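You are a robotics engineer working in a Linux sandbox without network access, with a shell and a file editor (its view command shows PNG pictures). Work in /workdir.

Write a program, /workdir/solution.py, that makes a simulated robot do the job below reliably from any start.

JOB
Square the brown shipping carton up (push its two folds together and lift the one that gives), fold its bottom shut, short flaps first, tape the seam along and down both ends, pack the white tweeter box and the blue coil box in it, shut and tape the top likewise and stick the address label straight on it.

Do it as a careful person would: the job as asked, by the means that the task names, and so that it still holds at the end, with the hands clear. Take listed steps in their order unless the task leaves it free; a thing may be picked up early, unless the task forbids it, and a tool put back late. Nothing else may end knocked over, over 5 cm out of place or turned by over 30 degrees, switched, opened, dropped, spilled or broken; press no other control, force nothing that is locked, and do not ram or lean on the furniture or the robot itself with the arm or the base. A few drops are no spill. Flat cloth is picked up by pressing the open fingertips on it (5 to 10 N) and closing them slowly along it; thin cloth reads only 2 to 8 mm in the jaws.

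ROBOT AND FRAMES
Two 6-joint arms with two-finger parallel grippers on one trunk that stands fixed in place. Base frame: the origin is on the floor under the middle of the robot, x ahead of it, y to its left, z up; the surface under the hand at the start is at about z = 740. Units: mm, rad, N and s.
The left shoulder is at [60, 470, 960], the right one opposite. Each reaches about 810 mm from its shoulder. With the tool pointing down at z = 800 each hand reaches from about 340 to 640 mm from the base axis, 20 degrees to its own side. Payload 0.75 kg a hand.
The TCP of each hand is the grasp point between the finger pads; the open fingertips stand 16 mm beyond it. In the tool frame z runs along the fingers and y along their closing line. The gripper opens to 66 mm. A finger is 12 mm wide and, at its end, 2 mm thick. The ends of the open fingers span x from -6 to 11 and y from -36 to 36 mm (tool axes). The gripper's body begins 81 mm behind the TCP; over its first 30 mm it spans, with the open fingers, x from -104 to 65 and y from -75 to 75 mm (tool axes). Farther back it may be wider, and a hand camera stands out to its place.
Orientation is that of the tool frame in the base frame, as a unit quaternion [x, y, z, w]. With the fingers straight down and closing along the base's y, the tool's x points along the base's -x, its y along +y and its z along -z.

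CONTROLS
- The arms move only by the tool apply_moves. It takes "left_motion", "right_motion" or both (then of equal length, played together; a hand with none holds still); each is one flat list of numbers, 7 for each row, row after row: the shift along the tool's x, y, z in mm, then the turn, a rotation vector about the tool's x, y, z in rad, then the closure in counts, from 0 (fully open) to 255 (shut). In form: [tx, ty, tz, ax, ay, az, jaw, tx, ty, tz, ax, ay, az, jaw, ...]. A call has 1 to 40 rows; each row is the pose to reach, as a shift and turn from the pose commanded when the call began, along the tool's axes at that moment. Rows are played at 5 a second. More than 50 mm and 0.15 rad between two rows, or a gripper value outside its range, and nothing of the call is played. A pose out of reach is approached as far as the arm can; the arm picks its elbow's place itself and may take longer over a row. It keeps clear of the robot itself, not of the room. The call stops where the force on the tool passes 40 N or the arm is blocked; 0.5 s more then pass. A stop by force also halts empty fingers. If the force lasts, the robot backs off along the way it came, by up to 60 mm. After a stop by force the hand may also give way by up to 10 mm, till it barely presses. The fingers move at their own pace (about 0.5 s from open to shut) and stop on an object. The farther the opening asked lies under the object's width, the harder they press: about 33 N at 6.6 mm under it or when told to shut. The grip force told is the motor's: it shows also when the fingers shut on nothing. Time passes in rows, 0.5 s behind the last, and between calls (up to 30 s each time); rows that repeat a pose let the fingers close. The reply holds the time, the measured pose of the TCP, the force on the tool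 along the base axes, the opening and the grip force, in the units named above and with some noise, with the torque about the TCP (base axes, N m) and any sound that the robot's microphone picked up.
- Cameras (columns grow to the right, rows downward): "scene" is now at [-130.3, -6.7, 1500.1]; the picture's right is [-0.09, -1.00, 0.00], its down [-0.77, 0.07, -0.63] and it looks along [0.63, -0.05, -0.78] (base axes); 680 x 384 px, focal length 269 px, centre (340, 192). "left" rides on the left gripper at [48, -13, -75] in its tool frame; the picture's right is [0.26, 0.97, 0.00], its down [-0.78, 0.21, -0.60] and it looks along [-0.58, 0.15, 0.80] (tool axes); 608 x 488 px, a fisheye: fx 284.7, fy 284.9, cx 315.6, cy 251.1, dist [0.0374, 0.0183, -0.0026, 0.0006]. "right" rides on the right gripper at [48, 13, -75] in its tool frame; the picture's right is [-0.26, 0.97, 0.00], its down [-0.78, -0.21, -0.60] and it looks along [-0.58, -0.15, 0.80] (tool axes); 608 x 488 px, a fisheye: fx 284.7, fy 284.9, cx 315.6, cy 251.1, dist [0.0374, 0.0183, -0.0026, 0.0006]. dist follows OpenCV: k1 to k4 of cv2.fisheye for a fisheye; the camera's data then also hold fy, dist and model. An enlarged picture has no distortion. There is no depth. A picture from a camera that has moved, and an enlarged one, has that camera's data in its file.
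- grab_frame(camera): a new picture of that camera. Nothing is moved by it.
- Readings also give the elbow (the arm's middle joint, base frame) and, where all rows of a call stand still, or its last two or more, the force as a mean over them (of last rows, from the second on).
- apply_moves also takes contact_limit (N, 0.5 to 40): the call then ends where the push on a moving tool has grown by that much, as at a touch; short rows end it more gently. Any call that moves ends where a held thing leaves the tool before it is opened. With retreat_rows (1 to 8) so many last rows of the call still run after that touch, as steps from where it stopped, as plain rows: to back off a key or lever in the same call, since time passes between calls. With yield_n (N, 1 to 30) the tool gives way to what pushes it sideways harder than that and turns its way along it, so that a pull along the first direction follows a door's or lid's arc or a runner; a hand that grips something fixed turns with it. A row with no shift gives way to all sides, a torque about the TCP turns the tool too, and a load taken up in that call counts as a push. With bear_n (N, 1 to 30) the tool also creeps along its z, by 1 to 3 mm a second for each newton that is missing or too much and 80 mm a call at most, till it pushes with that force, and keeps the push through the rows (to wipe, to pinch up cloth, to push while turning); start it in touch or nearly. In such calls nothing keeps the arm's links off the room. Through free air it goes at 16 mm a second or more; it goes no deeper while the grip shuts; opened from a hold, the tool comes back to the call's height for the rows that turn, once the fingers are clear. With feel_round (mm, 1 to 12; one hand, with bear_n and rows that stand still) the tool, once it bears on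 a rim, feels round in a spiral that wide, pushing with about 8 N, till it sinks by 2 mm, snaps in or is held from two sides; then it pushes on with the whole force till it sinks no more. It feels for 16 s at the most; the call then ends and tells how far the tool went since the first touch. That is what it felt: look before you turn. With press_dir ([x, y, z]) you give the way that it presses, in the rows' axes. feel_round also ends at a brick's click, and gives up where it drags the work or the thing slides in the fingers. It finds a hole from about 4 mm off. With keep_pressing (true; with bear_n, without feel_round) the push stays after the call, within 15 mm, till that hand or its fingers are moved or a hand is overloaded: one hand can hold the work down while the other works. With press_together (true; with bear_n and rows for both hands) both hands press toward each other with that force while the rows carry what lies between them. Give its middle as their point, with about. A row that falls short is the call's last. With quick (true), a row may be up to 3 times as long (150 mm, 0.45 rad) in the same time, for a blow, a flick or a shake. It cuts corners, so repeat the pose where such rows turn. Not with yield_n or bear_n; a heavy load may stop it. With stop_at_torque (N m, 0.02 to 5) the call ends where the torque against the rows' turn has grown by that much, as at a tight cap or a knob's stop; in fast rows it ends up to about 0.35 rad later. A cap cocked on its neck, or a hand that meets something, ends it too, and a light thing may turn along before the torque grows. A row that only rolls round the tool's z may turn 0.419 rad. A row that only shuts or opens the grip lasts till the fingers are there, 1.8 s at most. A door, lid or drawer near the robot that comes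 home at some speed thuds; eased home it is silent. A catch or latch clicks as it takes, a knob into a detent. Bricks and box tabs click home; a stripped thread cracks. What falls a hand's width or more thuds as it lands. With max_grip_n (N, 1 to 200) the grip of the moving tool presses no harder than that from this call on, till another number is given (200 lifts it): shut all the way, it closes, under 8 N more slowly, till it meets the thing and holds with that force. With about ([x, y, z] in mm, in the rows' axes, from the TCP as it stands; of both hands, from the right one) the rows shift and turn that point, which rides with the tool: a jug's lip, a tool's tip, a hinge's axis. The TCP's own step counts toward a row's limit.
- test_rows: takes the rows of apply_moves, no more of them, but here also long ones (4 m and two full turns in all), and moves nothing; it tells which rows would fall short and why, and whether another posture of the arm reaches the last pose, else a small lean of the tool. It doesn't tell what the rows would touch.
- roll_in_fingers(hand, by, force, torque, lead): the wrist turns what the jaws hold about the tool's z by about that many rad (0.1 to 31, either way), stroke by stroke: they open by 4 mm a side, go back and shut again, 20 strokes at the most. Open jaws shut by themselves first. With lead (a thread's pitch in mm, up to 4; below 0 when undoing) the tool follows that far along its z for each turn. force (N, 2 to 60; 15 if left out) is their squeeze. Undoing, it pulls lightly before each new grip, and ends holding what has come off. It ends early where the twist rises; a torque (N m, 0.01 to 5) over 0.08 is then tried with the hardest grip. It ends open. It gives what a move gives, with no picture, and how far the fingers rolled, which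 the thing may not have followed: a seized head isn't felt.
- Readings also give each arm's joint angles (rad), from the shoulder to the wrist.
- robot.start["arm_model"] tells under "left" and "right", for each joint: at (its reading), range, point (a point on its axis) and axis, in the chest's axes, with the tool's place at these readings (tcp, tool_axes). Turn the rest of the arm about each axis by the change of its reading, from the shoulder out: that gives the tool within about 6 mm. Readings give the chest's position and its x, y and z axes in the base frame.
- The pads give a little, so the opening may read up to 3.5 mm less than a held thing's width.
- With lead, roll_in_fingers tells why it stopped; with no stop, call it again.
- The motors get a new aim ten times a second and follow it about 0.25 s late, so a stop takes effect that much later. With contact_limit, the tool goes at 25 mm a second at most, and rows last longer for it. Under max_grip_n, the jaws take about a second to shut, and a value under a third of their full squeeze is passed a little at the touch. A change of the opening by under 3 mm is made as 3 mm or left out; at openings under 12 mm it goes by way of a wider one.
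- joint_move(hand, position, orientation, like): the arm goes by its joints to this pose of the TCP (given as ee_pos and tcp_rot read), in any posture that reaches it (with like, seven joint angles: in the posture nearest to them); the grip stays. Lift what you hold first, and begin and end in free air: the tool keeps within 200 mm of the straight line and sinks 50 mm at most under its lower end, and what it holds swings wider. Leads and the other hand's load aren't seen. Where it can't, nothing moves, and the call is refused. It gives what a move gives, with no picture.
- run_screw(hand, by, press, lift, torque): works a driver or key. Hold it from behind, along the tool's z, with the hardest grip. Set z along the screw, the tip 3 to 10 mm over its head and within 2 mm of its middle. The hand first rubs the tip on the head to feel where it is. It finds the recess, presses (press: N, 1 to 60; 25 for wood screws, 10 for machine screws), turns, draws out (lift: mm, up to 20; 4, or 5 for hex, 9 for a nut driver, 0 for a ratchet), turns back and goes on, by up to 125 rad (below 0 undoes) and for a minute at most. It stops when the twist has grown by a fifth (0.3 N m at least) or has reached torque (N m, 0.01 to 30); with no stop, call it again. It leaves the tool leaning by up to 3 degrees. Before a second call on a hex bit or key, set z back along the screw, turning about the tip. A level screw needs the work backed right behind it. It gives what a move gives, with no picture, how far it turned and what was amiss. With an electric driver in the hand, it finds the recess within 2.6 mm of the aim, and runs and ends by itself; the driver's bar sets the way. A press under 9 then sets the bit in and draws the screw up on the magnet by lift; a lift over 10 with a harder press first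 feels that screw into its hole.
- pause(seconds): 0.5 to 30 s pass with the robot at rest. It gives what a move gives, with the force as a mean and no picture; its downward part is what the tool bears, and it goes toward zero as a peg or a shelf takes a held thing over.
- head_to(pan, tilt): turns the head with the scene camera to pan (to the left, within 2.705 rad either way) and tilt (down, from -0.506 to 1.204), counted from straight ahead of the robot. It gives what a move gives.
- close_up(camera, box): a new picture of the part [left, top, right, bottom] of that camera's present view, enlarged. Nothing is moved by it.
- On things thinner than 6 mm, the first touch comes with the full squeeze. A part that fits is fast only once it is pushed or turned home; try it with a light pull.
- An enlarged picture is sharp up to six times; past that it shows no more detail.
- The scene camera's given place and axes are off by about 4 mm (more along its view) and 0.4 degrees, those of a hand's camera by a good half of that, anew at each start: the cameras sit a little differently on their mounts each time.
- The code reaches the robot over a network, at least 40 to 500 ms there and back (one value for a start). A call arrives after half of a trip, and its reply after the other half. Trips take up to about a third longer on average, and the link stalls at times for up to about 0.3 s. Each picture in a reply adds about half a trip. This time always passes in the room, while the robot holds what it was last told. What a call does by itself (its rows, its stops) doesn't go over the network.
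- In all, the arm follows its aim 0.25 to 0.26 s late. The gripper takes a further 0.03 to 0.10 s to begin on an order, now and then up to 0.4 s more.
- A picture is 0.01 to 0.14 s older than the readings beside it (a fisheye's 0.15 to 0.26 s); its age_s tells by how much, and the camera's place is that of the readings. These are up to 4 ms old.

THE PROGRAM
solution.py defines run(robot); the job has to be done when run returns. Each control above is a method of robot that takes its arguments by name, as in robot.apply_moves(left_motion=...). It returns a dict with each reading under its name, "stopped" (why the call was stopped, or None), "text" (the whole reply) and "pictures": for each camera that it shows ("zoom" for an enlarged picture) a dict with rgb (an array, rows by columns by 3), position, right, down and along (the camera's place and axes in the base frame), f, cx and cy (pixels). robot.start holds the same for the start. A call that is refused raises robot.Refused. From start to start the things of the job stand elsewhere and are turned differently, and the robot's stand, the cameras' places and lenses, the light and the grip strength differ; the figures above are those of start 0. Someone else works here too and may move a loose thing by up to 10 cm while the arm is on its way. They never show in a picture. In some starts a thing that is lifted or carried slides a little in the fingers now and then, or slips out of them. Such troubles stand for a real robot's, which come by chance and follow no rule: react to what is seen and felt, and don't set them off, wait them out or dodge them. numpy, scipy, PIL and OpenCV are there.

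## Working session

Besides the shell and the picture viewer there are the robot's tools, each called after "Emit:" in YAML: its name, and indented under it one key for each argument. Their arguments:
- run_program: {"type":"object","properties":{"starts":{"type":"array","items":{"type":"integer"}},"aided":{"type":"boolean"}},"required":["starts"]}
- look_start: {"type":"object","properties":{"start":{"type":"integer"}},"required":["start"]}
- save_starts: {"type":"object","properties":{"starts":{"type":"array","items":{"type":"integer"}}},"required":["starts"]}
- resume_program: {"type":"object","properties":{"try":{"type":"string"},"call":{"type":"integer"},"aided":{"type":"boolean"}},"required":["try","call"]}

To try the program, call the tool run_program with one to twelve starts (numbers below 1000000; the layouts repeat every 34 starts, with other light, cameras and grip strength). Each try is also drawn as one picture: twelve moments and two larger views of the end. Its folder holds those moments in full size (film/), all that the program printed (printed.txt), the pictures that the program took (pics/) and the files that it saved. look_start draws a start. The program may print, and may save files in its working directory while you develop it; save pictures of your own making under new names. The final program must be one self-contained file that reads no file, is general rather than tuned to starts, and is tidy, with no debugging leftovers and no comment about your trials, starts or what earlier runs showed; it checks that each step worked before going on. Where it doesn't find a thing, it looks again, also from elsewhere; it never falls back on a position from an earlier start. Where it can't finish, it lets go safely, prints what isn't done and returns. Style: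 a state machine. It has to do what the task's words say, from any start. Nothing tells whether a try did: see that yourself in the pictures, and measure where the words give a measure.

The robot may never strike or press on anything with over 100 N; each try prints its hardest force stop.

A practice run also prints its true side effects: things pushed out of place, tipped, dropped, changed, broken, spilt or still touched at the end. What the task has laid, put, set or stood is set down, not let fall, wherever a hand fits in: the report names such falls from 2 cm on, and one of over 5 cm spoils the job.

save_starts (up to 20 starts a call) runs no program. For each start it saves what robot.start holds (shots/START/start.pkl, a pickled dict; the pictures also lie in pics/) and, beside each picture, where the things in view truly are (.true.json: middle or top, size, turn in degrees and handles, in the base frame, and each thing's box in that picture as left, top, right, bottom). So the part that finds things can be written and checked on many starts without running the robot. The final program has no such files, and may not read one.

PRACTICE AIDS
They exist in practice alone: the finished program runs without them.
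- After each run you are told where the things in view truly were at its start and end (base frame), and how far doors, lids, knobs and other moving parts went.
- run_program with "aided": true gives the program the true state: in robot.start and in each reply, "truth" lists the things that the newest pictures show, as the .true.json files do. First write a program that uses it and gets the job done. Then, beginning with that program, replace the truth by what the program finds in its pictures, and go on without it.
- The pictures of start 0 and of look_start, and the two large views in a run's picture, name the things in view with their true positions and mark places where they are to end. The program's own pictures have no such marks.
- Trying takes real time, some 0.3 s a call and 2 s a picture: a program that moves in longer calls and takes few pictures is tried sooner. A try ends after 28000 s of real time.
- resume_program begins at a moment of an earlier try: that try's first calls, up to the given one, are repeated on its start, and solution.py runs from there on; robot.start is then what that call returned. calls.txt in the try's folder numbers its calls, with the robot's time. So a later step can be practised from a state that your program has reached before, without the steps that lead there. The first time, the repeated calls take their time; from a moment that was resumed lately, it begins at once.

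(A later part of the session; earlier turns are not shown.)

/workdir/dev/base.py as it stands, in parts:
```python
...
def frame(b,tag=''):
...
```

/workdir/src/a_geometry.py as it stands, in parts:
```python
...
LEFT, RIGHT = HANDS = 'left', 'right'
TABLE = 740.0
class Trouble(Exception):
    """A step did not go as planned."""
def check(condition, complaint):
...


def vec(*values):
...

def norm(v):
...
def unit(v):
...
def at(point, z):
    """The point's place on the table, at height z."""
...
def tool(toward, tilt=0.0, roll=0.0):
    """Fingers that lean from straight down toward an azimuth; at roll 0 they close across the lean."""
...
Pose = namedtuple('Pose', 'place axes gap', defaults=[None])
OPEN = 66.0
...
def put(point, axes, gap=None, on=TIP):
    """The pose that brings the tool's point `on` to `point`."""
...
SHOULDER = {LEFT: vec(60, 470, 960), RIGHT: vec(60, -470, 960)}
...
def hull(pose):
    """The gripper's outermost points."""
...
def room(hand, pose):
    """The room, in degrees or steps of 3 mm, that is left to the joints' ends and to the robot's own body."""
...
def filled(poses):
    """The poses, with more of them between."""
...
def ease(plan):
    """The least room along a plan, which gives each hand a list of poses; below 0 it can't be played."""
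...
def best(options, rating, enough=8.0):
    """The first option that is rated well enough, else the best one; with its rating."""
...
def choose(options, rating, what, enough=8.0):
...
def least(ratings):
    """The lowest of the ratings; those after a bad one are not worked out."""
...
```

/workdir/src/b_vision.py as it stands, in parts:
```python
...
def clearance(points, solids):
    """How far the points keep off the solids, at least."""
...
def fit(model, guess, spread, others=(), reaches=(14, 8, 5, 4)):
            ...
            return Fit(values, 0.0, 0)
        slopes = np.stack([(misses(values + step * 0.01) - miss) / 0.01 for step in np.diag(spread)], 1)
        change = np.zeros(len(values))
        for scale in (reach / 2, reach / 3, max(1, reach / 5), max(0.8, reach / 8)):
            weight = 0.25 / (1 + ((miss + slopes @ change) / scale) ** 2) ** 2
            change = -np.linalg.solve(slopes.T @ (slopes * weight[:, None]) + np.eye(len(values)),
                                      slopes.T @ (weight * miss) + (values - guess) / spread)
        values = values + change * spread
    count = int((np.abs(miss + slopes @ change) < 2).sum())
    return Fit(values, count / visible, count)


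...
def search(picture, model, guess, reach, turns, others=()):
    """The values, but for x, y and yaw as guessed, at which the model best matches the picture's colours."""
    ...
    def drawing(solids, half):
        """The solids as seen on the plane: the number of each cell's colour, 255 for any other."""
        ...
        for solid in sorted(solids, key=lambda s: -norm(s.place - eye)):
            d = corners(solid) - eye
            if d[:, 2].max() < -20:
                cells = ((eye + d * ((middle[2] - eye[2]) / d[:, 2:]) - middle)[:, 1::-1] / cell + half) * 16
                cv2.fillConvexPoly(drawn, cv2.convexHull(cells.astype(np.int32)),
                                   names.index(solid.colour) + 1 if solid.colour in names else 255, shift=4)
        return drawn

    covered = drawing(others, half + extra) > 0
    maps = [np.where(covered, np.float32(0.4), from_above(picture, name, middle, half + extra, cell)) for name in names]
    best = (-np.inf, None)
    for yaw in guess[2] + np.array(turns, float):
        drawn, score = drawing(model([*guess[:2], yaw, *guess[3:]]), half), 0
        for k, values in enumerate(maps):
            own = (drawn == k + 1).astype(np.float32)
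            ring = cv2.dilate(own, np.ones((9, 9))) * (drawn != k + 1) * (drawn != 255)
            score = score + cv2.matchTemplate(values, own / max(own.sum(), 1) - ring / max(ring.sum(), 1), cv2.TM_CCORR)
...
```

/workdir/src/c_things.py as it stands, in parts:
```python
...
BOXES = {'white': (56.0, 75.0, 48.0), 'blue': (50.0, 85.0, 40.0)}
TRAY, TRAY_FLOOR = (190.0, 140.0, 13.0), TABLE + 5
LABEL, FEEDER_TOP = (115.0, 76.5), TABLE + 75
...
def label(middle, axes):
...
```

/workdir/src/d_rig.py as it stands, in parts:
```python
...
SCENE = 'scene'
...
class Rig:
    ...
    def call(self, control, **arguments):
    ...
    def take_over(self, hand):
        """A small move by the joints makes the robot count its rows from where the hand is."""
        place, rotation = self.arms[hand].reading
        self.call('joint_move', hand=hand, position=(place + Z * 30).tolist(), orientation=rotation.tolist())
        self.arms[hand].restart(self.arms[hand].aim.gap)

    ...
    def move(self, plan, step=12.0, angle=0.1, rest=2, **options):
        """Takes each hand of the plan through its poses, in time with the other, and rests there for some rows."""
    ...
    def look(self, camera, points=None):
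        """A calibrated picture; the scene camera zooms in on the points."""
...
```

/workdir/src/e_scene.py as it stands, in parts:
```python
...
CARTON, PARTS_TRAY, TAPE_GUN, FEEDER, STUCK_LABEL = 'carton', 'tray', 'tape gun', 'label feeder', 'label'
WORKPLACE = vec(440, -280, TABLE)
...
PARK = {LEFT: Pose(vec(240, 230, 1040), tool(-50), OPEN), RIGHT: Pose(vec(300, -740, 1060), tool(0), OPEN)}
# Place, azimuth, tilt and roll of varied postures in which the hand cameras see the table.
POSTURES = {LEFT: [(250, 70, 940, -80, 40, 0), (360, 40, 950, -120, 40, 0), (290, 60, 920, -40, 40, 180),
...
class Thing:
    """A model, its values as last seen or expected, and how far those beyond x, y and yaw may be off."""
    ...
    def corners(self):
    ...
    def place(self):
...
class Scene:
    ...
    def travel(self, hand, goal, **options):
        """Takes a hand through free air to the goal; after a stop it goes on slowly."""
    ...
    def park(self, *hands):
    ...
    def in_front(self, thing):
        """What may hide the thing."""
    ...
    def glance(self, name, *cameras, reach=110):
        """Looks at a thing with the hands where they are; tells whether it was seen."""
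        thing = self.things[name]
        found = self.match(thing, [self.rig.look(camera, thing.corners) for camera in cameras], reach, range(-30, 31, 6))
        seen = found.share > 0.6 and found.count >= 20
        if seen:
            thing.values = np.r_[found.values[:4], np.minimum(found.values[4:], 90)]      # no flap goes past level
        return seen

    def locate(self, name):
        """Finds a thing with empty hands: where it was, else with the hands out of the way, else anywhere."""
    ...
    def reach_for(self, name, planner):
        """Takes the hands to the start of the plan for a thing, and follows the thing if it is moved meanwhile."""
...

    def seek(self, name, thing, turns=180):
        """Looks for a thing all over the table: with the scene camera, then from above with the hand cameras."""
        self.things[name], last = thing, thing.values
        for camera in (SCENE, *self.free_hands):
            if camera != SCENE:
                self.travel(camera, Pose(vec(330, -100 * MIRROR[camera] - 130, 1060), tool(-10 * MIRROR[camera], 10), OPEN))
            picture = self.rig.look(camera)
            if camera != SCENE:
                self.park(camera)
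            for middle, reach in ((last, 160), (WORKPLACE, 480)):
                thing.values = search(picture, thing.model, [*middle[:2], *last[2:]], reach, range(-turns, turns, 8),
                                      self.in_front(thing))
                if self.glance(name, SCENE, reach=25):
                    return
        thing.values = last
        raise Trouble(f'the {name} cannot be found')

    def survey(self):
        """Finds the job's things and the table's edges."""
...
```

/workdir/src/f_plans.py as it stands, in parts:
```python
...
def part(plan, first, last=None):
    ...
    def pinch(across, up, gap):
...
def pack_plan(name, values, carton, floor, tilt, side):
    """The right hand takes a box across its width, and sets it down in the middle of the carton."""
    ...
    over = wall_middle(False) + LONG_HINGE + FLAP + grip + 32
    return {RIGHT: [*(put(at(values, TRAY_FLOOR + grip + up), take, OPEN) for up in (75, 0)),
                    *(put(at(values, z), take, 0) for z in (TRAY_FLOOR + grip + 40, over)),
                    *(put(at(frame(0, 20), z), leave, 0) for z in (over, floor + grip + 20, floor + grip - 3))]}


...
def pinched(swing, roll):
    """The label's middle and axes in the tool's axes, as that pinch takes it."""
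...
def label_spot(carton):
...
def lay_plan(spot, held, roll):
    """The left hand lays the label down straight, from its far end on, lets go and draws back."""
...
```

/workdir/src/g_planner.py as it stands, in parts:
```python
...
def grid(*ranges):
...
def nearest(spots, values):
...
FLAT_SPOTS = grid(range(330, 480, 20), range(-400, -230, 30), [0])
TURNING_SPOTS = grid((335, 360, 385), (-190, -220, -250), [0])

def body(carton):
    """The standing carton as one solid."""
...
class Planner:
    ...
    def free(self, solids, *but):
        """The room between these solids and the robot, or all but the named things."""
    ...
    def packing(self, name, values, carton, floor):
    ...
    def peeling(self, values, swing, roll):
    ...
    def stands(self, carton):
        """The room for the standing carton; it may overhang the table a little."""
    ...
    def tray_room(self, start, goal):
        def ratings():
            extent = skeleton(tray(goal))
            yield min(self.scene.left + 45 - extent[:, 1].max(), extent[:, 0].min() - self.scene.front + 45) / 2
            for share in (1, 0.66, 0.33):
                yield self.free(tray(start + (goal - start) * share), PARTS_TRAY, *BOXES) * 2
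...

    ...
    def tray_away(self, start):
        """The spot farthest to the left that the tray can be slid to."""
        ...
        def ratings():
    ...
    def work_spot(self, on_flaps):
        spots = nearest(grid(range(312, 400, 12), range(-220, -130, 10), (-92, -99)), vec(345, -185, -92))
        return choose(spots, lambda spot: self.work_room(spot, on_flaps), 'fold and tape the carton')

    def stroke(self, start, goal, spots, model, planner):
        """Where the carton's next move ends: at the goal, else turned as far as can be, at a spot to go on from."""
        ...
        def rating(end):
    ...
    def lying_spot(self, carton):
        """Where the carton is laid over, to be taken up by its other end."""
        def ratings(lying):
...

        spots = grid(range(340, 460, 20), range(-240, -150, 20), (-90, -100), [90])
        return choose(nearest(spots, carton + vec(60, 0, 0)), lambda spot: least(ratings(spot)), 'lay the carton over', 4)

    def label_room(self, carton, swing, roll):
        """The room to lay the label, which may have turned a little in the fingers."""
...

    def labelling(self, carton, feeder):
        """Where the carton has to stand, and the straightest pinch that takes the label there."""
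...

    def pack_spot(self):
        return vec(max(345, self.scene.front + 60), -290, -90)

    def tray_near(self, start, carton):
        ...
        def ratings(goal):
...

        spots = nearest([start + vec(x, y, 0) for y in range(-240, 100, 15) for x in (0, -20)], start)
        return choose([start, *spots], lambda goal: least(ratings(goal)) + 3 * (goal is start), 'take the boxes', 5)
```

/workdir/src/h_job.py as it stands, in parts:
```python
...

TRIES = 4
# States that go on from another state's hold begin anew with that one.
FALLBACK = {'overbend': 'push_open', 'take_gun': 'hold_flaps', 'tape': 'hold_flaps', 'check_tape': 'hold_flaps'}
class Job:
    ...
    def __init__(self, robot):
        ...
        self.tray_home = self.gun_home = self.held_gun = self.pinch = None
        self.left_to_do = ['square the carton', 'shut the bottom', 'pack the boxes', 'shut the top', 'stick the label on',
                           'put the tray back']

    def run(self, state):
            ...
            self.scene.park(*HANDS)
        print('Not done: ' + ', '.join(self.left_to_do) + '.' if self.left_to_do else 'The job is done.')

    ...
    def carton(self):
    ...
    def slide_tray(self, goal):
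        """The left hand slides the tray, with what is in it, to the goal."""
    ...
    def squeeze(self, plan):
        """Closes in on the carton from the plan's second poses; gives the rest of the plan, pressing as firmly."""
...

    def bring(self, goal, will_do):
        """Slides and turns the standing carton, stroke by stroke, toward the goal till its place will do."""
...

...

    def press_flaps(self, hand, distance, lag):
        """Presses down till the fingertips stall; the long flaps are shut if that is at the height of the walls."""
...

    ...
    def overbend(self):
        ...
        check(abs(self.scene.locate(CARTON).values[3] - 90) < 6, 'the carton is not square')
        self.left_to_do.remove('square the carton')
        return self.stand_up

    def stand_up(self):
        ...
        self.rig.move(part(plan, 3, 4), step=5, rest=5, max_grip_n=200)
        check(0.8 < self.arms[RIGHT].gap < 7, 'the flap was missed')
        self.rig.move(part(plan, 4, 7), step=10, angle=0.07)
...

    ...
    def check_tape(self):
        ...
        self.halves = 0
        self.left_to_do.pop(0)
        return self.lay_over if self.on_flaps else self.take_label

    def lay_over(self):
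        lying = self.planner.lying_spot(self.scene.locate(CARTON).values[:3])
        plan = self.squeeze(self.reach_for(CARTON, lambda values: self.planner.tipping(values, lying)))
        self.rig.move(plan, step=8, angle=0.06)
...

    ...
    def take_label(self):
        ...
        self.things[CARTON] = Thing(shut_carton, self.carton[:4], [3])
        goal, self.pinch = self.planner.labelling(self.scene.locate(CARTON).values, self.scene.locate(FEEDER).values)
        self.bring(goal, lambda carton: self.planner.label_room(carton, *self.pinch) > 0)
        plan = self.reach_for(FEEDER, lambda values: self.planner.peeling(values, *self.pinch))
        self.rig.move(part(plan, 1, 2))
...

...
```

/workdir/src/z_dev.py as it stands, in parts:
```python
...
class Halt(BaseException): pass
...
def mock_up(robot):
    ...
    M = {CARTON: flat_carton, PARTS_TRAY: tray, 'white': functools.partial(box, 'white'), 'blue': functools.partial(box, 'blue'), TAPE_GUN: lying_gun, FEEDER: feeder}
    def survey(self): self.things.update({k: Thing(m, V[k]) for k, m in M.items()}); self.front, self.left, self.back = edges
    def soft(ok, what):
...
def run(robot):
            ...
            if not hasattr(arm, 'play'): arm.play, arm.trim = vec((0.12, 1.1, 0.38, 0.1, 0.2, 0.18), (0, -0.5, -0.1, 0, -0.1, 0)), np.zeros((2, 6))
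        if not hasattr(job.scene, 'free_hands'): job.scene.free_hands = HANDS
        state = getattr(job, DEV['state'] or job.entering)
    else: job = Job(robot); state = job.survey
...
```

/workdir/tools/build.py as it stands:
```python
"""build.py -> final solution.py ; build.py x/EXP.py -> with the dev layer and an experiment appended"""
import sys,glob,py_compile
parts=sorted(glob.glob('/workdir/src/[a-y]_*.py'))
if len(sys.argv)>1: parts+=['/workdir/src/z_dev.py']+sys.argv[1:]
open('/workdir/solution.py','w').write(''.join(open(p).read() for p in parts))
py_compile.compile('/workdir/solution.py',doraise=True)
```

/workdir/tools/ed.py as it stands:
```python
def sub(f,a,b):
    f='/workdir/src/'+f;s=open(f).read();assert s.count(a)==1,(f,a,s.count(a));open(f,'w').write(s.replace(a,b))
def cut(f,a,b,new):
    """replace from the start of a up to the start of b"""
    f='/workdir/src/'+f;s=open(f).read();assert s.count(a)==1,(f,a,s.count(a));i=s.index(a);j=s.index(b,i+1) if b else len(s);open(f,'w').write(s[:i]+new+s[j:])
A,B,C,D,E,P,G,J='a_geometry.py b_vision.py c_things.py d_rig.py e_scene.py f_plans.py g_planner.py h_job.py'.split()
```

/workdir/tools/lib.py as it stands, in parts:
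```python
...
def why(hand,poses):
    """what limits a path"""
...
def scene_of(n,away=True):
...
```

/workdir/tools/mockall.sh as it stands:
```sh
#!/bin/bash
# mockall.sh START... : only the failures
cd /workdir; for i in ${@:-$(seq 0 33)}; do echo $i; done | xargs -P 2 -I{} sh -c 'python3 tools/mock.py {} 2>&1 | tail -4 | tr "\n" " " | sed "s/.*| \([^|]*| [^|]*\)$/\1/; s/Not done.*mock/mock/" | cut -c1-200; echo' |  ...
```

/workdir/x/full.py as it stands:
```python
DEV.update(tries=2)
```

```bash
cd /workdir/tools; python3 - <<'E'
from ed import *
sub(D,'''        self.call('joint_move', hand=hand, position=(place + Z * 30).tolist(), orientation=rotation.tolist())
''','''        place = place + Z * 10 + unit(at(SHOULDER[hand] - place, 0)) * 30
        self.call('joint_move', hand=hand, position=place.tolist(), orientation=rotation.tolist())
''')
sub(B,"count = int((np.abs(miss + slopes @ change) < 2).sum())","count = int((np.abs(miss + slopes @ change) < 3).sum())")
sub(B,"covered = drawing(others, half + extra) > 0","covered = drawing([s for s in others if corners(s)[:, 2].max() > points[:, 2].min() + 8], half + extra) > 0")
sub(E,"seen = found.share > 0.6 and found.count >= 20","seen = found.share > 0.55 and found.count >= 20")
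cut(E,"    def seek(self","    def survey(self",'''    def seek(self, name, thing, turns=180):
        """Looks for a thing all over the table: with the scene camera, then from above with the hand cameras."""
        self.things[name], last = thing, thing.values
        for camera in (SCENE, *self.free_hands):
            if camera != SCENE:
                self.travel(camera, OVERHEAD[camera])
            picture = self.rig.look(camera)
            if camera != SCENE:
                self.park(camera)
            for middle, reach in ((last, 160), (WORKPLACE, 480)):
                thing.values = search(picture, thing.model, [*middle[:2], *last[2:]], reach, range(-turns, turns, 8),
                                      self.in_front(thing))
                if self.glance(name, SCENE, reach=25):
                    return
                thing.values = last
        raise Trouble(f'the {name} cannot be found')

''')
sub(E,"# Place, azimuth, tilt","OVERHEAD = {LEFT: Pose(vec(310, -40, 1020), tool(-60, 50, 180), OPEN), RIGHT: Pose(vec(380, -400, 1060), tool(20, 45, 180), OPEN)}\n# Place, azimuth, tilt")
sub(J,"check(0.8 < self.arms[RIGHT].gap < 7, 'the flap was missed')","check(0.8 < self.arms[RIGHT].gap < 12, 'the flap was missed')")
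cut(J,"    def bring(self","    def press_flaps",'''    def bring(self, room_at, spots, what):
        """Unless there is room where the carton stands, slides and turns it, stroke by stroke, to a spot with room."""
        carrying, goal = functools.partial(self.planner.carrying, on_flaps=self.on_flaps), None
        for _ in range(8):
            if room_at(self.scene.locate(CARTON).values[:3]) > 3:
                return
            if goal is None:
                if self.planner.free(body(WORK_SPOTS[0]), CARTON, FEEDER) < 12:
                    self.slide_tray(self.planner.tray_away(self.scene.locate(PARTS_TRAY).values))
                goal = choose(spots, lambda spot: least(rating(spot) for rating in (self.planner.stands, room_at)), what)
            end = self.planner.stroke(self.carton[:3], goal, TURNING_SPOTS, body, carrying)
            plan = self.squeeze(self.reach_for(CARTON, lambda values: carrying(values[:3], end)))
            self.rig.move(part(plan, 0, -1), step=8, angle=0.07)
            self.things[CARTON].values[:3] = end
            self.rig.move(part(plan, -1), step=20)
        raise Trouble('the carton does not come to its spot')

    def bring_to_work(self):
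        self.bring(functools.partial(self.planner.work_room, on_flaps=self.on_flaps), WORK_SPOTS, 'fold and tape the carton')

''')
sub(G,'''        def ratings():
            yield self.stands(carton)
            yield self.long_flaps''','''        def ratings():
            yield 30 - abs(carton[2] + 90)
            yield self.stands(carton)
            yield self.long_flaps''')
sub(G,'''        spots = nearest(grid(range(312, 400, 12), range(-220, -130, 10), (-92, -99)), vec(345, -185, -92))
        return choose(spots, lambda''','''        return choose(WORK_SPOTS, lambda''')
sub(G,"TURNING_SPOTS = ","WORK_SPOTS = nearest(grid(range(312, 400, 12), range(-220, -130, 10), (-85, -92, -99)), vec(345, -185, -92))\nTURNING_SPOTS = ")
sub(G,'''        """Where the carton is laid over, to be taken up by its other end."""''','''        """Where the carton is laid over, to be taken up by its other end; with that spot's rating."""''')
sub(G,'''        spots = grid(range(340, 460, 20), range(-240, -150, 20), (-90, -100), [90])
        return choose(nearest(spots, carton + vec(60, 0, 0)), lambda spot: least(ratings(spot)), 'lay the carton over', 4)''','''        spots = nearest(grid(range(340, 460, 20), range(-240, -150, 20), (-90, -100)), carton + X * 60)
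        return best((np.r_[spot, 90] for spot in spots[:25]), lambda spot: least(ratings(spot)), 4)''')
sub(J,'''        lying = self.planner.lying_spot(self.scene.locate(CARTON).values[:3])
''','''        self.bring(lambda carton: self.planner.lying_spot(carton)[0] * 2, WORK_SPOTS, 'lay the carton over')
        lying = self.planner.lying_spot(self.carton[:3])[1]
''')
cut(G,"    def label_room(self","    def pack_spot",'''    def labelling(self, carton, pinches):
        """The pinch with room to lay the label on the carton, even if it turns a little in the fingers; with its rating."""
        return best(pinches, lambda pinch: least(ease(lay_plan(label_spot(carton), pinched(pinch[0] + slip, pinch[1]), pinch[1]))
                                                 for slip in (-4, 4)) + 3, 4)

    def pinches(self, feeder):
        """The straightest ways, as swing and roll, to take the label."""
        pinches = itertools.product((0, -10, 10, -20, -30), (90, -90))
        return list(itertools.islice((pinch for pinch in pinches if self.peeling(feeder, *pinch)[0] > 3), 3))

''')
cut(J,"        goal, self.pinch = ","        plan = self.reach_for(FEEDER",'''        pinches = self.planner.pinches(self.scene.locate(FEEDER).values)
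        self.bring(lambda carton: self.planner.labelling(carton, pinches)[0], LABEL_SPOTS, 'stick the label on')
        self.pinch = self.planner.labelling(self.carton, pinches)[1]
''')
sub(G,"TURNING_SPOTS = ","LABEL_SPOTS = nearest(grid(range(330, 380, 15), (-160, -180, -200), (-100, -90, -80, -70)), WORK_SPOTS[0])\nTURNING_SPOTS = ")
# bookkeeping
sub(J,'''        self.left_to_do = ['square the carton', 'shut the bottom', 'pack the boxes', 'shut the top', 'stick the label on',
                           'put the tray back']
''','''        self.done = set()
''')
sub(J,"TRIES = 4\n","""STEPS = SQUARE, BOTTOM, PACK, TOP, STICK, TIDY = ('square the carton', 'shut the bottom', 'pack the boxes', 'shut the top',
                                                  'stick the label on straight', 'put the tray back')
TRIES = 4
""")
sub(J,'''        print('Not done: ' + ', '.join(self.left_to_do) + '.' if self.left_to_do else 'The job is done.')''','''        left = [step for step in STEPS if step not in self.done]
        print(f'Not done: {", ".join(left)}.' if left else 'The job is done.')''')
sub(J,"self.left_to_do.remove('square the carton')","self.done.add(SQUARE)")
sub(J,'''        self.left_to_do.pop(0)
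        return self.lay_over if''','''        self.done.add(BOTTOM if self.on_flaps else TOP)
        return self.lay_over if''')
sub(J,'''        self.left_to_do.pop(0)
        return self.fold_short''','''        self.done.add(PACK)
        return self.fold_short''')
sub(J,'''            self.left_to_do.pop(0)
        return self.tidy_up''','''            self.done.add(STICK)
        return self.tidy_up''')
sub(J,"        self.left_to_do.pop(0)\n","        self.done.add(TIDY)\n")
sub('z_dev.py',"        if not hasattr(job.scene, 'free_hands'): job.scene.free_hands = HANDS\n","        if not hasattr(job, 'done'): job.done = set()\n")
E
cd ..; cat > scratch/t28.py <<'E'
import sys;sys.path.insert(0,'/workdir/tools')
from lib import *
print([room(h,OVERHEAD[h]) for h in HANDS])
for n in (2,5,24):
    sc,pl=scene_of(n);c=pl.pack_spot();t=sc.things[PARTS_TRAY].values;print(n,c,t,sc.things[FEEDER].values)
    sc.things[CARTON]=Thing(functools.partial(standing_carton,on_flaps=False),[*c,90,0,0,0,0])
    for y in (-60,-90,-120,-150):
      for x in (0,-40):
        d=vec(x,y,0);s='  %s room %.0f'%(t+d,pl.tray_room(t,t+d))
        for b in BOXES:
            r,plan=pl.packing(b,sc.things[b].values+d,c,TABLE);s+=' | %s %.0f %s clear %.0f'%(b,r,why(RIGHT,plan[RIGHT]),clearance(np.vstack([hull(pose) for pose in filled(plan[RIGHT][:4])]), body(c)) / 2)
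        print(s)
E
python3 scratch/t28.py
```

```text
[np.float64(5.97347493662896), np.float64(4.5199870110474665)]
2 [ 375. -290.  -90.] [454.  108.4  77. ] [606. -27. -13.]
  [454.   48.4  77. ] room 22 | white -60 -60 q3lo@2 clear 53 | blue -213 -213 q3lo@2 clear 96
  [414.   48.4  77. ] room 27 | white -20 -20 q3lo@2 clear 53 | blue -174 -174 q3lo@2 clear 96
  [454.   18.4  77. ] room 19 | white -10 -10 q3lo@2 clear 38 | blue -160 -160 q3lo@2 clear 81
  [414.   18.4  77. ] room 25 | white 9   9 q3lo@2 clear 38 | blue -121 -121 q3lo@2 clear 81
  [454.  -11.6  77. ] room 15 | white 10  10 q5lo@5 clear 23 | blue -111 -111 q3lo@2 clear 66
  [414.  -11.6  77. ] room 20 | white 10  10 q5lo@5 clear 23 | blue -72 -72 q3lo@2 clear 66
  [454.  -41.6  77. ] room 11 | white 10  10 q5lo@5 clear 8 | blue -64 -64 q3lo@2 clear 51
  [414.  -41.6  77. ] room 18 | white 10  10 q5lo@5 clear 8 | blue -25 -25 q3lo@2 clear 51
5 [ 375. -290.  -90.] [435.  113.7 -86. ] [584.  92. -28.]
  [435.   53.7 -86. ] room 10 | white -166 -166 q3lo@2 clear 98 | blue -8  -8 q3lo@2 clear 51
  [395.   53.7 -86. ] room 10 | white -132 -132 q3lo@2 clear 98 | blue 9   9 q5lo@5 clear 51
  [435.   23.7 -86. ] room 10 | white -115 -115 q3lo@2 clear 83 | blue 9   9 q5lo@5 clear 36
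  [395.   23.7 -86. ] room 10 | white -80 -80 q3lo@2 clear 83 | blue 9   9 q5lo@5 clear 36
  [435.   -6.3 -86. ] room 10 | white -66 -66 q3lo@2 clear 68 | blue 9   9 q5lo@5 clear 21
  [395.   -6.3 -86. ] room 10 | white -31 -31 q3lo@2 clear 68 | blue 9   9 q5lo@5 clear 21
  [435.  -36.3 -86. ] room 10 | white -14 -14 q3lo@2 clear 53 | blue 9   9 q5lo@5 clear 6
  [395.  -36.3 -86. ] room 10 | white 6   6 q3lo@2 clear 53 | blue 9   9 q5lo@5 clear 6
24 [ 375. -290.  -90.] [ 409.   120.4 -103. ] [568.   2.  13.]
  [ 409.    60.4 -103. ] room 26 | white -205 -205 q3lo@2 clear 102 | blue -21 -21 q3lo@2 clear 58
  [ 369.    60.4 -103. ] room 6 | white -172 -172 q3lo@2 clear 102 | blue 3   3 q3lo@2 clear 58
  [ 409.    30.4 -103. ] room 22 | white -151 -151 q3lo@2 clear 87 | blue 9   9 q5lo@5 clear 43
  [ 369.    30.4 -103. ] room 6 | white -117 -117 q3lo@2 clear 87 | blue 9   9 q5lo@5 clear 43
  [ 409.     0.4 -103. ] room 20 | white -100 -100 q3lo@2 clear 72 | blue 9   9 q5lo@5 clear 28
  [ 369.     0.4 -103. ] room 6 | white -66 -66 q3lo@2 clear 72 | blue 9   9 q5lo@5 clear 28
  [ 409.   -29.6 -103. ] room 16 | white -51 -51 q3lo@2 clear 57 | blue 9   9 q5lo@5 clear 13
  [ 369.   -29.6 -103. ] room 6 | white -12 -12 q3lo@2 clear 57 | blue 9   9 q5lo@5 clear 13
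```

```bash
cd /workdir/tools; python3 - <<'E'
from ed import *
sub(P,'''    return {RIGHT: [*(put(at(values, TRAY_FLOOR + grip + up), take, OPEN) for up in (75, 0)),
                    *(put(at(values, z), take, 0) for z in (TRAY_FLOOR + grip + 40, over)),
''','''    away = at(values, TABLE) - frame.middle
    beside = frame.middle + unit(away) * min(norm(away), 220)
    return {RIGHT: [*(put(at(values, floors[0] + grip + up), take, gap) for up, gap in ((75, OPEN), (0, OPEN), (60, 0))),
                    put(at(beside, over), take, 0),
'''.replace('floors[0]','TRAY_FLOOR'))
sub(G,"for y in range(-240, 100, 15) for x in (0, -20)], start)","for y in range(-240, 100, 15) for x in (0, -20, -40)], start)")
E
cd ..; python3 tools/build.py x/full.py; time tools/mockall.sh
```

```text
ok0(337) ok2(330) ok1(351)
lay_out 16 | lay_out: there is no room to square the carton mock 4 calls 16 rows 176 pics 1  ok3(337) ok5(337) ok6(332) ok7(332) ok8(315) ok9(336) ok10(332) ok11(344) ok12(357) ok13(331) ok14(323) ok15(346) ok16(340) ok17(329) ok18(339) ok19(352) ok20(324) ok21(343) ok22(326) ok23(330) ok24(342) ok25(333) ok26(338) ok27(334) ok28(329) ok29(332) ok30(314) ok31(347) ok32(329) ok33(313) 
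real	7m35.703s
user	14m41.338s
sys	0m3.259s
```

```bash
cd /workdir; echo "DEV.update(tries=3)" > x/full.py; python3 tools/build.py x/full.py
```

```text
(no output)
```

Emit:
run_program:
  starts: [1,2,5,6,8,11,12,13,15,19,25,28]
  aided: true

```text
start 1: the program ran to its end; ended at 639 s after 294 calls; force stops 1, the hardest at 43 N; side effects: ship tray was pushed out of place; picture: runs/102_start1/film.png
truly, at the start (base frame, mm): brown shipping carton middle [382.0, -320.0, 742.0], turned 16.0 degrees; white tweeter box middle [317.0, 2.0, 769.0], turned -77.0 degrees; brown shipping carton inside top [394.0, -363.0, 818.0], turned 16.0 degrees; blue coil box middle [341.0, -84.0, 765.0], turned -73.0 degrees; address label middle [487.0, 66.0, 815.0], turned -92.0 degrees; orange parts tray middle [329.0, -41.0, 746.0], turned -75.0 degrees; brown shipping carton left top flap middle [325.0, -248.0, 748.0], turned to 0.0 degrees (shut 90.0, open 0.0); brown shipping carton front top flap middle [357.0, -234.0, 742.0], turned to 0.0 degrees (shut 90.0, open 0.0); label feeder middle [513.0, 65.0, 777.0], turned -92.0 degrees; brown shipping carton back top flap middle [502.0, -193.0, 751.0], turned to 0.0 degrees (shut 90.0, open 0.0); brown shipping carton left bottom flap middle [371.0, -411.0, 748.0], turned to 0.0 degrees (shut 90.0, open 0.0); brown shipping carton front bottom flap middle [406.0, -405.0, 742.0], turned to 0.0 degrees (shut 90.0, open 0.0); brown shipping carton left wall middle [348.0, -329.0, 748.0], turned to 2.0 degrees (shut 90.0, open 0.0); brown shipping carton back bottom flap middle [550.0, -364.0, 751.0], turned to 0.0 degrees (shut 90.0, open 0.0); brown shipping carton back wall middle [526.0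, -279.0, 751.0], turned to 178.0 degrees (shut 90.0, open 0.0); red tape gun middle [479.0, -657.0, 769.0], turned 0.0 degrees
truly, at the end (base frame, mm): brown shipping carton middle [346.0, -218.0, 742.0], turned -83.0 degrees; white tweeter box middle [313.0, 152.0, 769.0], turned -78.0 degrees; brown shipping carton inside top [302.0, -224.0, 819.0], turned -83.0 degrees; blue coil box middle [335.0, 62.0, 765.0], turned -74.0 degrees; address label middle [487.0, 66.0, 815.0], turned -92.0 degrees; orange parts tray middle [324.0, 106.0, 746.0], turned -76.0 degrees; red tape gun middle [479.0, -657.0, 769.0], turned 0.0 degrees; label feeder middle [513.0, 65.0, 777.0], turned -92.0 degrees; lid middle [-130.0, -730.0, 973.0], turned 90.0 degrees; brown shipping carton right bottom flap middle [283.0, -398.0, 788.0], turned to -0.1 degrees (shut 90.0, open 0.0); brown shipping carton right wall middle [367.0, -388.0, 788.0], turned to 37.4 degrees (shut 90.0, open 0.0); brown shipping carton back bottom flap middle [272.0, -348.0, 836.0], turned to 0.5 degrees (shut 90.0, open 0.0)
truly, parts that move: brown shipping carton left top flap turns from 90 (shut) to 0 (open) degrees: 0 at the start, 0 to 0.4 on the way, 0.2 at the end; brown shipping carton front top flap turns from 90 (shut) to 0 (open) degrees: 0 at the start, 0 to 0 on the way, -0 at the end; brown shipping carton back top flap turns from 90 (shut) to 0 (open) degrees: 0 at the start, 0 to 0.1 on the way, 0.1 at the end; brown shipping carton left bottom flap turns from 90 (shut) to 0 (open) degrees: 0 at the start, 0 to 0.1 on the way, 0.1 at the end; brown shipping carton front bottom flap turns from 90 (shut) to 0 (open) degrees: 0 at the start, 0 to 0.6 on the way, 0.5 at the end; brown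 shipping carton left wall turns from 90 (shut) to 0 (open) degrees: 2 at the start, 2 to 90.4 on the way, 37.4 at the end; brown shipping carton back bottom flap turns from 90 (shut) to 0 (open) degrees: 0 at the start, 0 to 0.5 on the way, 0.5 at the end; brown shipping carton back wall turns from 90 (shut) to 0 (open) degrees: 178 at the start, 89.6 to 178 on the way, 142.6 at the end
survey 0 | make_room 60 | make_room: stopped in row 5 (left hand): the held thing left the tool; the commanded pose is now the measured one
make_room 74 | lay_out 92 | lay_out: the flat carton does not come to its spot
lay_out 189 | push_open 211 | overbend 244 | overbend: stopped in row 2 (right hand): the force on the tool passed its limit at 43 N (the readings are from after the stop); the commanded pose is now the measured one
push_open 250 | push_open: the carton cannot be found
push_open 266 | push_open: the carton cannot be found
push_open 280 | push_open: the carton cannot be found
Not done: square the carton, shut the bottom, pack the boxes, shut the top, stick the label on straight, put the tray back.
calls 294

start 2: the program ran to its end; ended at 501 s after 328 calls; force stops 0; side effects: ship tray was pushed out of place; picture: runs/102_start2/film.png
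truly, at the start (base frame, mm): white tweeter box middle [444.0, 1.0, 769.0], turned 75.0 degrees; brown shipping carton inside top [434.0, -293.0, 818.0], turned -83.0 degrees; blue coil box middle [465.0, 89.0, 765.0], turned 79.0 degrees; address label middle [606.0, -27.0, 815.0], turned -103.0 degrees; brown shipping carton left bottom flap middle [390.0, -264.0, 748.0], turned to 0.0 degrees (shut 90.0, open 0.0); brown shipping carton front bottom flap middle [390.0, -299.0, 742.0], turned to 0.0 degrees (shut 90.0, open 0.0); brown shipping carton back bottom flap middle [409.0, -448.0, 751.0], turned to 0.0 degrees (shut 90.0, open 0.0); brown shipping carton left wall middle [474.0, -253.0, 748.0], turned to 2.0 degrees (shut 90.0, open 0.0); orange parts tray middle [454.0, 45.0, 746.0], turned 77.0 degrees; brown shipping carton back wall middle [497.0, -437.0, 751.0], turned to 178.0 degrees (shut 90.0, open 0.0); brown shipping carton left top flap middle [558.0, -242.0, 748.0], turned to 0.0 degrees (shut 90.0, open 0.0); brown shipping carton front top flap middle [567.0, -277.0, 742.0], turned to 0.0 degrees (shut 90.0, open 0.0); brown shipping carton back top flap middle [585.0, -426.0, 751.0], turned to 0.0 degrees (shut 90.0, open 0.0)
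truly, at the end (base frame, mm): brown shipping carton middle [449.0, -221.0, 742.0], turned -85.0 degrees; white tweeter box middle [442.0, 54.0, 769.0], turned 75.0 degrees; brown shipping carton inside top [404.0, -225.0, 818.0], turned -85.0 degrees; blue coil box middle [463.0, 142.0, 765.0], turned 79.0 degrees; address label middle [606.0, -27.0, 815.0], turned -103.0 degrees; lid middle [-30.0, -730.0, 973.0], turned 90.0 degrees; spray can middle [-30.0, -730.0, 889.0], turned 90.0 degrees; orange parts tray middle [453.0, 98.0, 746.0], turned 77.0 degrees; red tape gun middle [518.0, -627.0, 769.0], turned -11.0 degrees; glue bottle middle [-30.0, -930.0, 887.0], turned -180.0 degrees
truly, parts that move: brown shipping carton left bottom flap turns from 90 (shut) to 0 (open) degrees: 0 at the start, 0 to 0 on the way, 0 at the end; brown shipping carton front bottom flap turns from 90 (shut) to 0 (open) degrees: 0 at the start, 0 to 0 on the way, 0 at the end; brown shipping carton back bottom flap turns from 90 (shut) to 0 (open) degrees: 0 at the start, 0 to 0 on the way, 0 at the end; brown shipping carton left wall turns from 90 (shut) to 0 (open) degrees: 2 at the start, 2 to 2 on the way, 2 at the end; brown shipping carton back wall turns from 90 (shut) to 0 (open) degrees: 178 at the start, 178 to 178 on the way, 178 at the end; brown shipping carton left top flap turns from 90 (shut) to 0 (open) degrees: 0 at the start, 0 to 0 on the way, 0 at the end; brown shipping carton front top flap turns from 90 (shut) to 0 (open) degrees: 0 at the start, 0 to 0 on the way, 0 at the end; brown shipping carton back top flap turns from 90 (shut) to 0 (open) degrees: 0 at the start, 0 to 0 on the way, 0 at the end
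survey 0 | make_room 60 | lay_out 78 | lay_out: the flat carton does not come to its spot
lay_out 162 | lay_out: the flat carton does not come to its spot
lay_out 246 | lay_out: the flat carton does not come to its spot
Not done: square the carton, shut the bottom, pack the boxes, shut the top, stick the label on straight, put the tray back.
calls 328

start 5: the program ran to its end; ended at 915 s after 388 calls; force stops 2, the hardest at 40 N; side effects: ship carton is still touched; picture: runs/102_start5/film.png
truly, at the start (base frame, mm): brown shipping carton middle [470.0, -226.0, 742.0], turned -53.0 degrees; white tweeter box middle [432.0, 103.0, 769.0], turned -88.0 degrees; brown shipping carton inside top [434.0, -253.0, 818.0], turned -53.0 degrees; blue coil box middle [438.0, 13.0, 765.0], turned -84.0 degrees; address label middle [584.0, 92.0, 815.0], turned -118.0 degrees; brown shipping carton back bottom flap middle [489.0, -400.0, 751.0], turned to 0.0 degrees (shut 90.0, open 0.0); brown shipping carton front bottom flap middle [399.0, -280.0, 742.0], turned to 0.0 degrees (shut 90.0, open 0.0); brown shipping carton left bottom flap middle [381.0, -249.0, 748.0], turned to 0.0 degrees (shut 90.0, open 0.0); brown shipping carton back wall middle [560.0, -347.0, 751.0], turned to 178.0 degrees (shut 90.0, open 0.0); orange parts tray middle [435.0, 58.0, 746.0], turned -86.0 degrees; brown shipping carton left wall middle [449.0, -198.0, 748.0], turned to 2.0 degrees (shut 90.0, open 0.0); brown shipping carton back top flap middle [631.0, -293.0, 751.0], turned to 0.0 degrees (shut 90.0, open 0.0); brown shipping carton front top flap middle [541.0, -173.0, 742.0], turned to 0.0 degrees (shut 90.0, open 0.0); brown shipping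 carton left top flap middle [517.0, -147.0, 748.0], turned to 0.0 degrees (shut 90.0, open 0.0); label feeder middle [607.0, 79.0, 777.0], turned -118.0 degrees; red tape gun middle [583.0, -654.0, 769.0], turned -2.0 degrees
truly, at the end (base frame, mm): brown shipping carton middle [209.0, -98.0, 823.0], turned -102.0 degrees; white tweeter box middle [430.0, 154.0, 769.0], turned -89.0 degrees; brown shipping carton inside top [257.0, -116.0, 895.0], turned -102.0 degrees; blue coil box middle [434.0, 64.0, 765.0], turned -85.0 degrees; address label middle [584.0, 92.0, 815.0], turned -118.0 degrees; brown shipping carton left wall middle [299.0, -9.0, 866.0], turned to 88.3 degrees (shut 90.0, open 0.0); brown shipping carton left bottom flap middle [270.0, -46.0, 905.0], turned to 88.6 degrees (shut 90.0, open 0.0); lid middle [-30.0, -730.0, 973.0], turned 90.0 degrees; brown shipping carton left top flap middle [335.0, -9.0, 789.0], turned to 0.6 degrees (shut 90.0, open 0.0); brown shipping carton front bottom flap middle [203.0, -105.0, 902.0], turned to 52.3 degrees (shut 90.0, open 0.0); brown shipping carton back bottom flap middle [285.0, -130.0, 940.0], turned to 53.0 degrees (shut 90.0, open 0.0); orange parts tray middle [432.0, 108.0, 746.0], turned -87.0 degrees; spray can middle [-30.0, -730.0, 889.0], turned 90.0 degrees; brown shipping carton back wall middle [343.0, -137.0, 886.0], turned to 91.7 degrees (shut 90.0, open 0.0); glue bottle middle [-30.0, -930.0, 887.0], turned -180.0 degrees; brown shipping carton front top flap middle [246.0, -98.0, 742.0], turned to -1.3 degrees (shut 90.0, open 0.0)
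truly, parts that move: brown shipping carton back bottom flap turns from 90 (shut) to 0 (open) degrees: 0 at the start, -35.7 to 90.4 on the way, 53 at the end; brown shipping carton front bottom flap turns from 90 (shut) to 0 (open) degrees: 0 at the start, 0 to 90.4 on the way, 52.3 at the end; brown shipping carton left bottom flap turns from 90 (shut) to 0 (open) degrees: 0 at the start, 0 to 158.7 on the way, 88.6 at the end; brown shipping carton back wall turns from 90 (shut) to 0 (open) degrees: 178 at the start, 45 to 178 on the way, 91.7 at the end; brown shipping carton left wall turns from 90 (shut) to 0 (open) degrees: 2 at the start, 2 to 135 on the way, 88.3 at the end; brown shipping carton back top flap turns from 90 (shut) to 0 (open) degrees: 0 at the start, -0.3 to 2.4 on the way, 0 at the end; brown shipping carton front top flap turns from 90 (shut) to 0 (open) degrees: 0 at the start, -3.5 to 7.3 on the way, -1.3 at the end; brown shipping carton left top flap turns from 90 (shut) to 0 (open) degrees: 0 at the start, -1.3 to 3.6 on the way, 0.6 at the end
survey 0 | make_room 60 | lay_out 77 | lay_out: the flat carton does not come to its spot
lay_out 198 | push_open 199 | overbend 225 | stand_up 236 | fold_short 261 | fold_long 275 | take_gun 302 | take_gun: stopped in row 32 (right hand): the force on the tool passed its limit at 40 N (the readings are from after the stop); the commanded pose is now the measured one
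hold_flaps 314 | hold_flaps: the carton cannot be found
hold_flaps 359 | hold_flaps: the carton cannot be found
hold_flaps 374 | hold_flaps: the carton cannot be found
Not done: shut the bottom, pack the boxes, shut the top, stick the label on straight, put the tray back.
calls 388

start 6: the program ran to its end; ended at 343 s after 156 calls; force stops 1, the hardest at 40 N; side effects: ship tray was pushed out of place; picture: runs/102_start6/film.png
truly, at the start (base frame, mm): brown shipping carton middle [436.0, -279.0, 742.0], turned -93.0 degrees; white tweeter box middle [407.0, 59.0, 769.0], turned -96.0 degrees; brown shipping carton inside top [391.0, -277.0, 818.0], turned -93.0 degrees; blue coil box middle [401.0, -31.0, 765.0], turned -92.0 degrees; address label middle [547.0, 42.0, 815.0], turned -82.0 degrees; brown shipping carton back bottom flap middle [338.0, -423.0, 751.0], turned to 0.0 degrees (shut 90.0, open 0.0); brown shipping carton front bottom flap middle [347.0, -274.0, 742.0], turned to 0.0 degrees (shut 90.0, open 0.0); brown shipping carton left bottom flap middle [353.0, -239.0, 748.0], turned to 0.0 degrees (shut 90.0, open 0.0); brown shipping carton back wall middle [427.0, -429.0, 751.0], turned to 178.0 degrees (shut 90.0, open 0.0); orange parts tray middle [404.0, 14.0, 746.0], turned -94.0 degrees; brown shipping carton left wall middle [438.0, -244.0, 748.0], turned to 2.0 degrees (shut 90.0, open 0.0); brown shipping carton back top flap middle [516.0, -434.0, 751.0], turned to 0.0 degrees (shut 90.0, open 0.0); label feeder middle [573.0, 45.0, 777.0], turned -82.0 degrees; brown shipping carton front top flap middle [525.0, -285.0, 742.0], turned to 0.0 degrees (shut 90.0, open 0.0); brown shipping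 carton left top flap middle [523.0, -249.0, 748.0], turned to 0.0 degrees (shut 90.0, open 0.0)
truly, at the end (base frame, mm): brown shipping carton middle [429.0, -241.0, 742.0], turned -96.0 degrees; white tweeter box middle [403.0, 156.0, 769.0], turned -96.0 degrees; brown shipping carton inside top [385.0, -236.0, 818.0], turned -96.0 degrees; blue coil box middle [397.0, 65.0, 765.0], turned -92.0 degrees; address label middle [547.0, 42.0, 815.0], turned -82.0 degrees; red tape gun middle [466.0, -700.0, 769.0], turned 23.0 degrees; orange parts tray middle [400.0, 110.0, 746.0], turned -94.0 degrees; lid middle [-80.0, -730.0, 973.0], turned 90.0 degrees; spray can middle [-80.0, -730.0, 889.0], turned 90.0 degrees; brown shipping carton right bottom flap middle [326.0, -416.0, 744.0], turned to 0.1 degrees (shut 90.0, open 0.0)
truly, parts that move: brown shipping carton back bottom flap turns from 90 (shut) to 0 (open) degrees: 0 at the start, 0 to 0.3 on the way, 0.3 at the end; brown shipping carton front bottom flap turns from 90 (shut) to 0 (open) degrees: 0 at the start, 0 to 0 on the way, 0 at the end; brown shipping carton left bottom flap turns from 90 (shut) to 0 (open) degrees: 0 at the start, 0 to 0.3 on the way, 0.3 at the end; brown shipping carton back wall turns from 90 (shut) to 0 (open) degrees: 178 at the start, 177.9 to 178 on the way, 178 at the end; brown shipping carton left wall turns from 90 (shut) to 0 (open) degrees: 2 at the start, 2 to 2.1 on the way, 2 at the end; brown shipping carton back top flap turns from 90 (shut) to 0 (open) degrees: 0 at the start, 0 to 0.3 on the way, 0.3 at the end; brown shipping carton front top flap turns from 90 (shut) to 0 (open) degrees: 0 at the start, 0 to 0 on the way, 0 at the end; brown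 shipping carton left top flap turns from 90 (shut) to 0 (open) degrees: 0 at the start, 0 to 0.3 on the way, 0.3 at the end
survey 0 | make_room 60 | lay_out 78 | push_open 92 | push_open: stopped in row 19 (right hand): the force on the tool passed its limit at 40 N (the readings are from after the stop); the commanded pose is now the measured one
push_open 126 | push_open: the carton cannot be found
push_open 142 | push_open: the carton cannot be found
Not done: square the carton, shut the bottom, pack the boxes, shut the top, stick the label on straight, put the tray back.
calls 156

start 8: the program ran to its end; ended at 1881 s after 789 calls; force stops 0; side effects: none; picture: runs/102_start8/film.png
truly, at the start (base frame, mm): white tweeter box middle [393.0, -10.0, 769.0], turned 169.0 degrees; brown shipping carton inside top [431.0, -327.0, 818.0], turned -77.0 degrees; blue coil box middle [304.0, 4.0, 765.0], turned 173.0 degrees; address label middle [513.0, 36.0, 815.0], turned -88.0 degrees; orange parts tray middle [348.0, -3.0, 746.0], turned 171.0 degrees; brown shipping carton left bottom flap middle [384.0, -302.0, 748.0], turned to 0.0 degrees (shut 90.0, open 0.0); brown shipping carton front bottom flap middle [388.0, -337.0, 742.0], turned to 0.0 degrees (shut 90.0, open 0.0); label feeder middle [539.0, 36.0, 777.0], turned -88.0 degrees; brown shipping carton left wall middle [467.0, -283.0, 748.0], turned to 2.0 degrees (shut 90.0, open 0.0); brown shipping carton back bottom flap middle [422.0, -483.0, 751.0], turned to 0.0 degrees (shut 90.0, open 0.0); brown shipping carton left top flap middle [549.0, -263.0, 748.0], turned to 0.0 degrees (shut 90.0, open 0.0); brown shipping carton front top flap middle [561.0,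 -297.0, 742.0], turned to 0.0 degrees (shut 90.0, open 0.0); brown shipping carton back wall middle [508.0, -463.0, 751.0], turned to 178.0 degrees (shut 90.0, open 0.0); brown shipping carton back top flap middle [595.0, -443.0, 751.0], turned to 0.0 degrees (shut 90.0, open 0.0)
truly, at the end (base frame, mm): brown shipping carton middle [424.0, -197.0, 792.0], turned -96.0 degrees; address label middle [324.0, -189.0, 845.0], turned 175.0 degrees; red tape gun middle [462.0, -664.0, 769.0], turned 7.0 degrees; orange parts tray middle [351.0, -2.0, 746.0], turned 172.0 degrees; brown shipping carton left wall middle [358.0, -80.0, 792.0], turned to 88.5 degrees (shut 90.0, open 0.0); brown shipping carton left top flap middle [356.0, -118.0, 839.0], turned to 90.0 degrees (shut 90.0, open 0.0); lid middle [-130.0, -730.0, 973.0], turned 90.0 degrees; label feeder middle [539.0, 36.0, 777.0], turned -88.0 degrees
truly, parts that move: brown shipping carton left bottom flap turns from 90 (shut) to 0 (open) degrees: 0 at the start, 0 to 161.4 on the way, 89.7 at the end; brown shipping carton front bottom flap turns from 90 (shut) to 0 (open) degrees: 0 at the start, 0 to 90.3 on the way, 90 at the end; brown shipping carton left wall turns from 90 (shut) to 0 (open) degrees: 2 at the start, 2 to 135 on the way, 88.5 at the end; brown shipping carton back bottom flap turns from 90 (shut) to 0 (open) degrees: 0 at the start, -35.5 to 90.3 on the way, 90 at the end; brown shipping carton left top flap turns from 90 (shut) to 0 (open) degrees: 0 at the start, 0 to 156.2 on the way, 90 at the end; brown shipping carton front top flap turns from 90 (shut) to 0 (open) degrees: 0 at the start, -4.3 to 90.3 on the way, 90.2 at the end; brown shipping carton back wall turns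 from 90 (shut) to 0 (open) degrees: 178 at the start, 45 to 178 on the way, 91.5 at the end; brown shipping carton back top flap turns from 90 (shut) to 0 (open) degrees: 0 at the start, -31.8 to 90.3 on the way, 90.3 at the end
survey 0 | make_room 60 | make_room: stopped in row 9 (left hand): the held thing left the tool; the commanded pose is now the measured one
make_room 72 | lay_out 90 | push_open 120 | overbend 153 | stand_up 164 | fold_short 189 | fold_long 205 | take_gun 233 | tape 242 | check_tape 263 | hold_flaps 267 | take_gun 340 | tape 349 | check_tape 370 | lay_over 374 | stand_up2 396 | pack2 421 | pack2 438 | fold_short2 452 | fold_long2 488 | take_gun2 517 | tape2 526 | check_tape2 547 | check_tape: the tape does not run down the end
hold_flaps2 551 | take_gun2 567 | tape2 576 | check_tape2 597 | hold_flaps2 601 | take_gun2 676 | tape2 685 | check_tape2 706 | take_label2 710 | lay_label2 725 | press_label2 747 | tidy_up2 775 | The job is done.
calls 789

start 11: the program ran to its end; ended at 290 s after 136 calls; force stops 0; side effects: ship tray was pushed out of place; picture: runs/102_start11/film.png
truly, at the start (base frame, mm): white tweeter box middle [424.0, -78.0, 769.0], turned -170.0 degrees; brown shipping carton inside top [382.0, -333.0, 818.0], turned -98.0 degrees; blue coil box middle [336.0, -97.0, 765.0], turned -166.0 degrees; address label middle [556.0, -23.0, 815.0], turned -85.0 degrees; brown shipping carton front bottom flap middle [338.0, -327.0, 742.0], turned to 0.0 degrees (shut 90.0, open 0.0); brown shipping carton left bottom flap middle [346.0, -292.0, 748.0], turned to 0.0 degrees (shut 90.0, open 0.0); brown shipping carton back bottom flap middle [317.0, -475.0, 751.0], turned to 0.0 degrees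 (shut 90.0, open 0.0); brown shipping carton left wall middle [431.0, -304.0, 748.0], turned to 2.0 degrees (shut 90.0, open 0.0); brown shipping carton back wall middle [405.0, -487.0, 751.0], turned to 178.0 degrees (shut 90.0, open 0.0); brown shipping carton left top flap middle [515.0, -315.0, 748.0], turned to 0.0 degrees (shut 90.0, open 0.0); brown shipping carton front top flap middle [514.0, -351.0, 742.0], turned to 0.0 degrees (shut 90.0, open 0.0); brown shipping carton back top flap middle [494.0, -499.0, 751.0], turned to 0.0 degrees (shut 90.0, open 0.0); orange parts tray middle [380.0, -88.0, 746.0], turned -168.0 degrees
truly, at the end (base frame, mm): brown shipping carton middle [344.0, -129.0, 742.0], turned -104.0 degrees; white tweeter box middle [425.0, 92.0, 769.0], turned -173.0 degrees; brown shipping carton inside top [301.0, -119.0, 819.0], turned -104.0 degrees; blue coil box middle [344.0, 76.0, 765.0], turned -164.0 degrees; address label middle [556.0, -23.0, 815.0], turned -85.0 degrees; orange parts tray middle [385.0, 86.0, 746.0], turned -168.0 degrees; lid middle [-80.0, -780.0, 973.0], turned 90.0 degrees; red tape gun middle [535.0, -711.0, 769.0], turned 22.0 degrees; spray can middle [-80.0, -780.0, 889.0], turned 90.0 degrees; brown shipping carton left bottom flap middle [270.0, -75.0, 748.0], turned to 0.5 degrees (shut 90.0, open 0.0)
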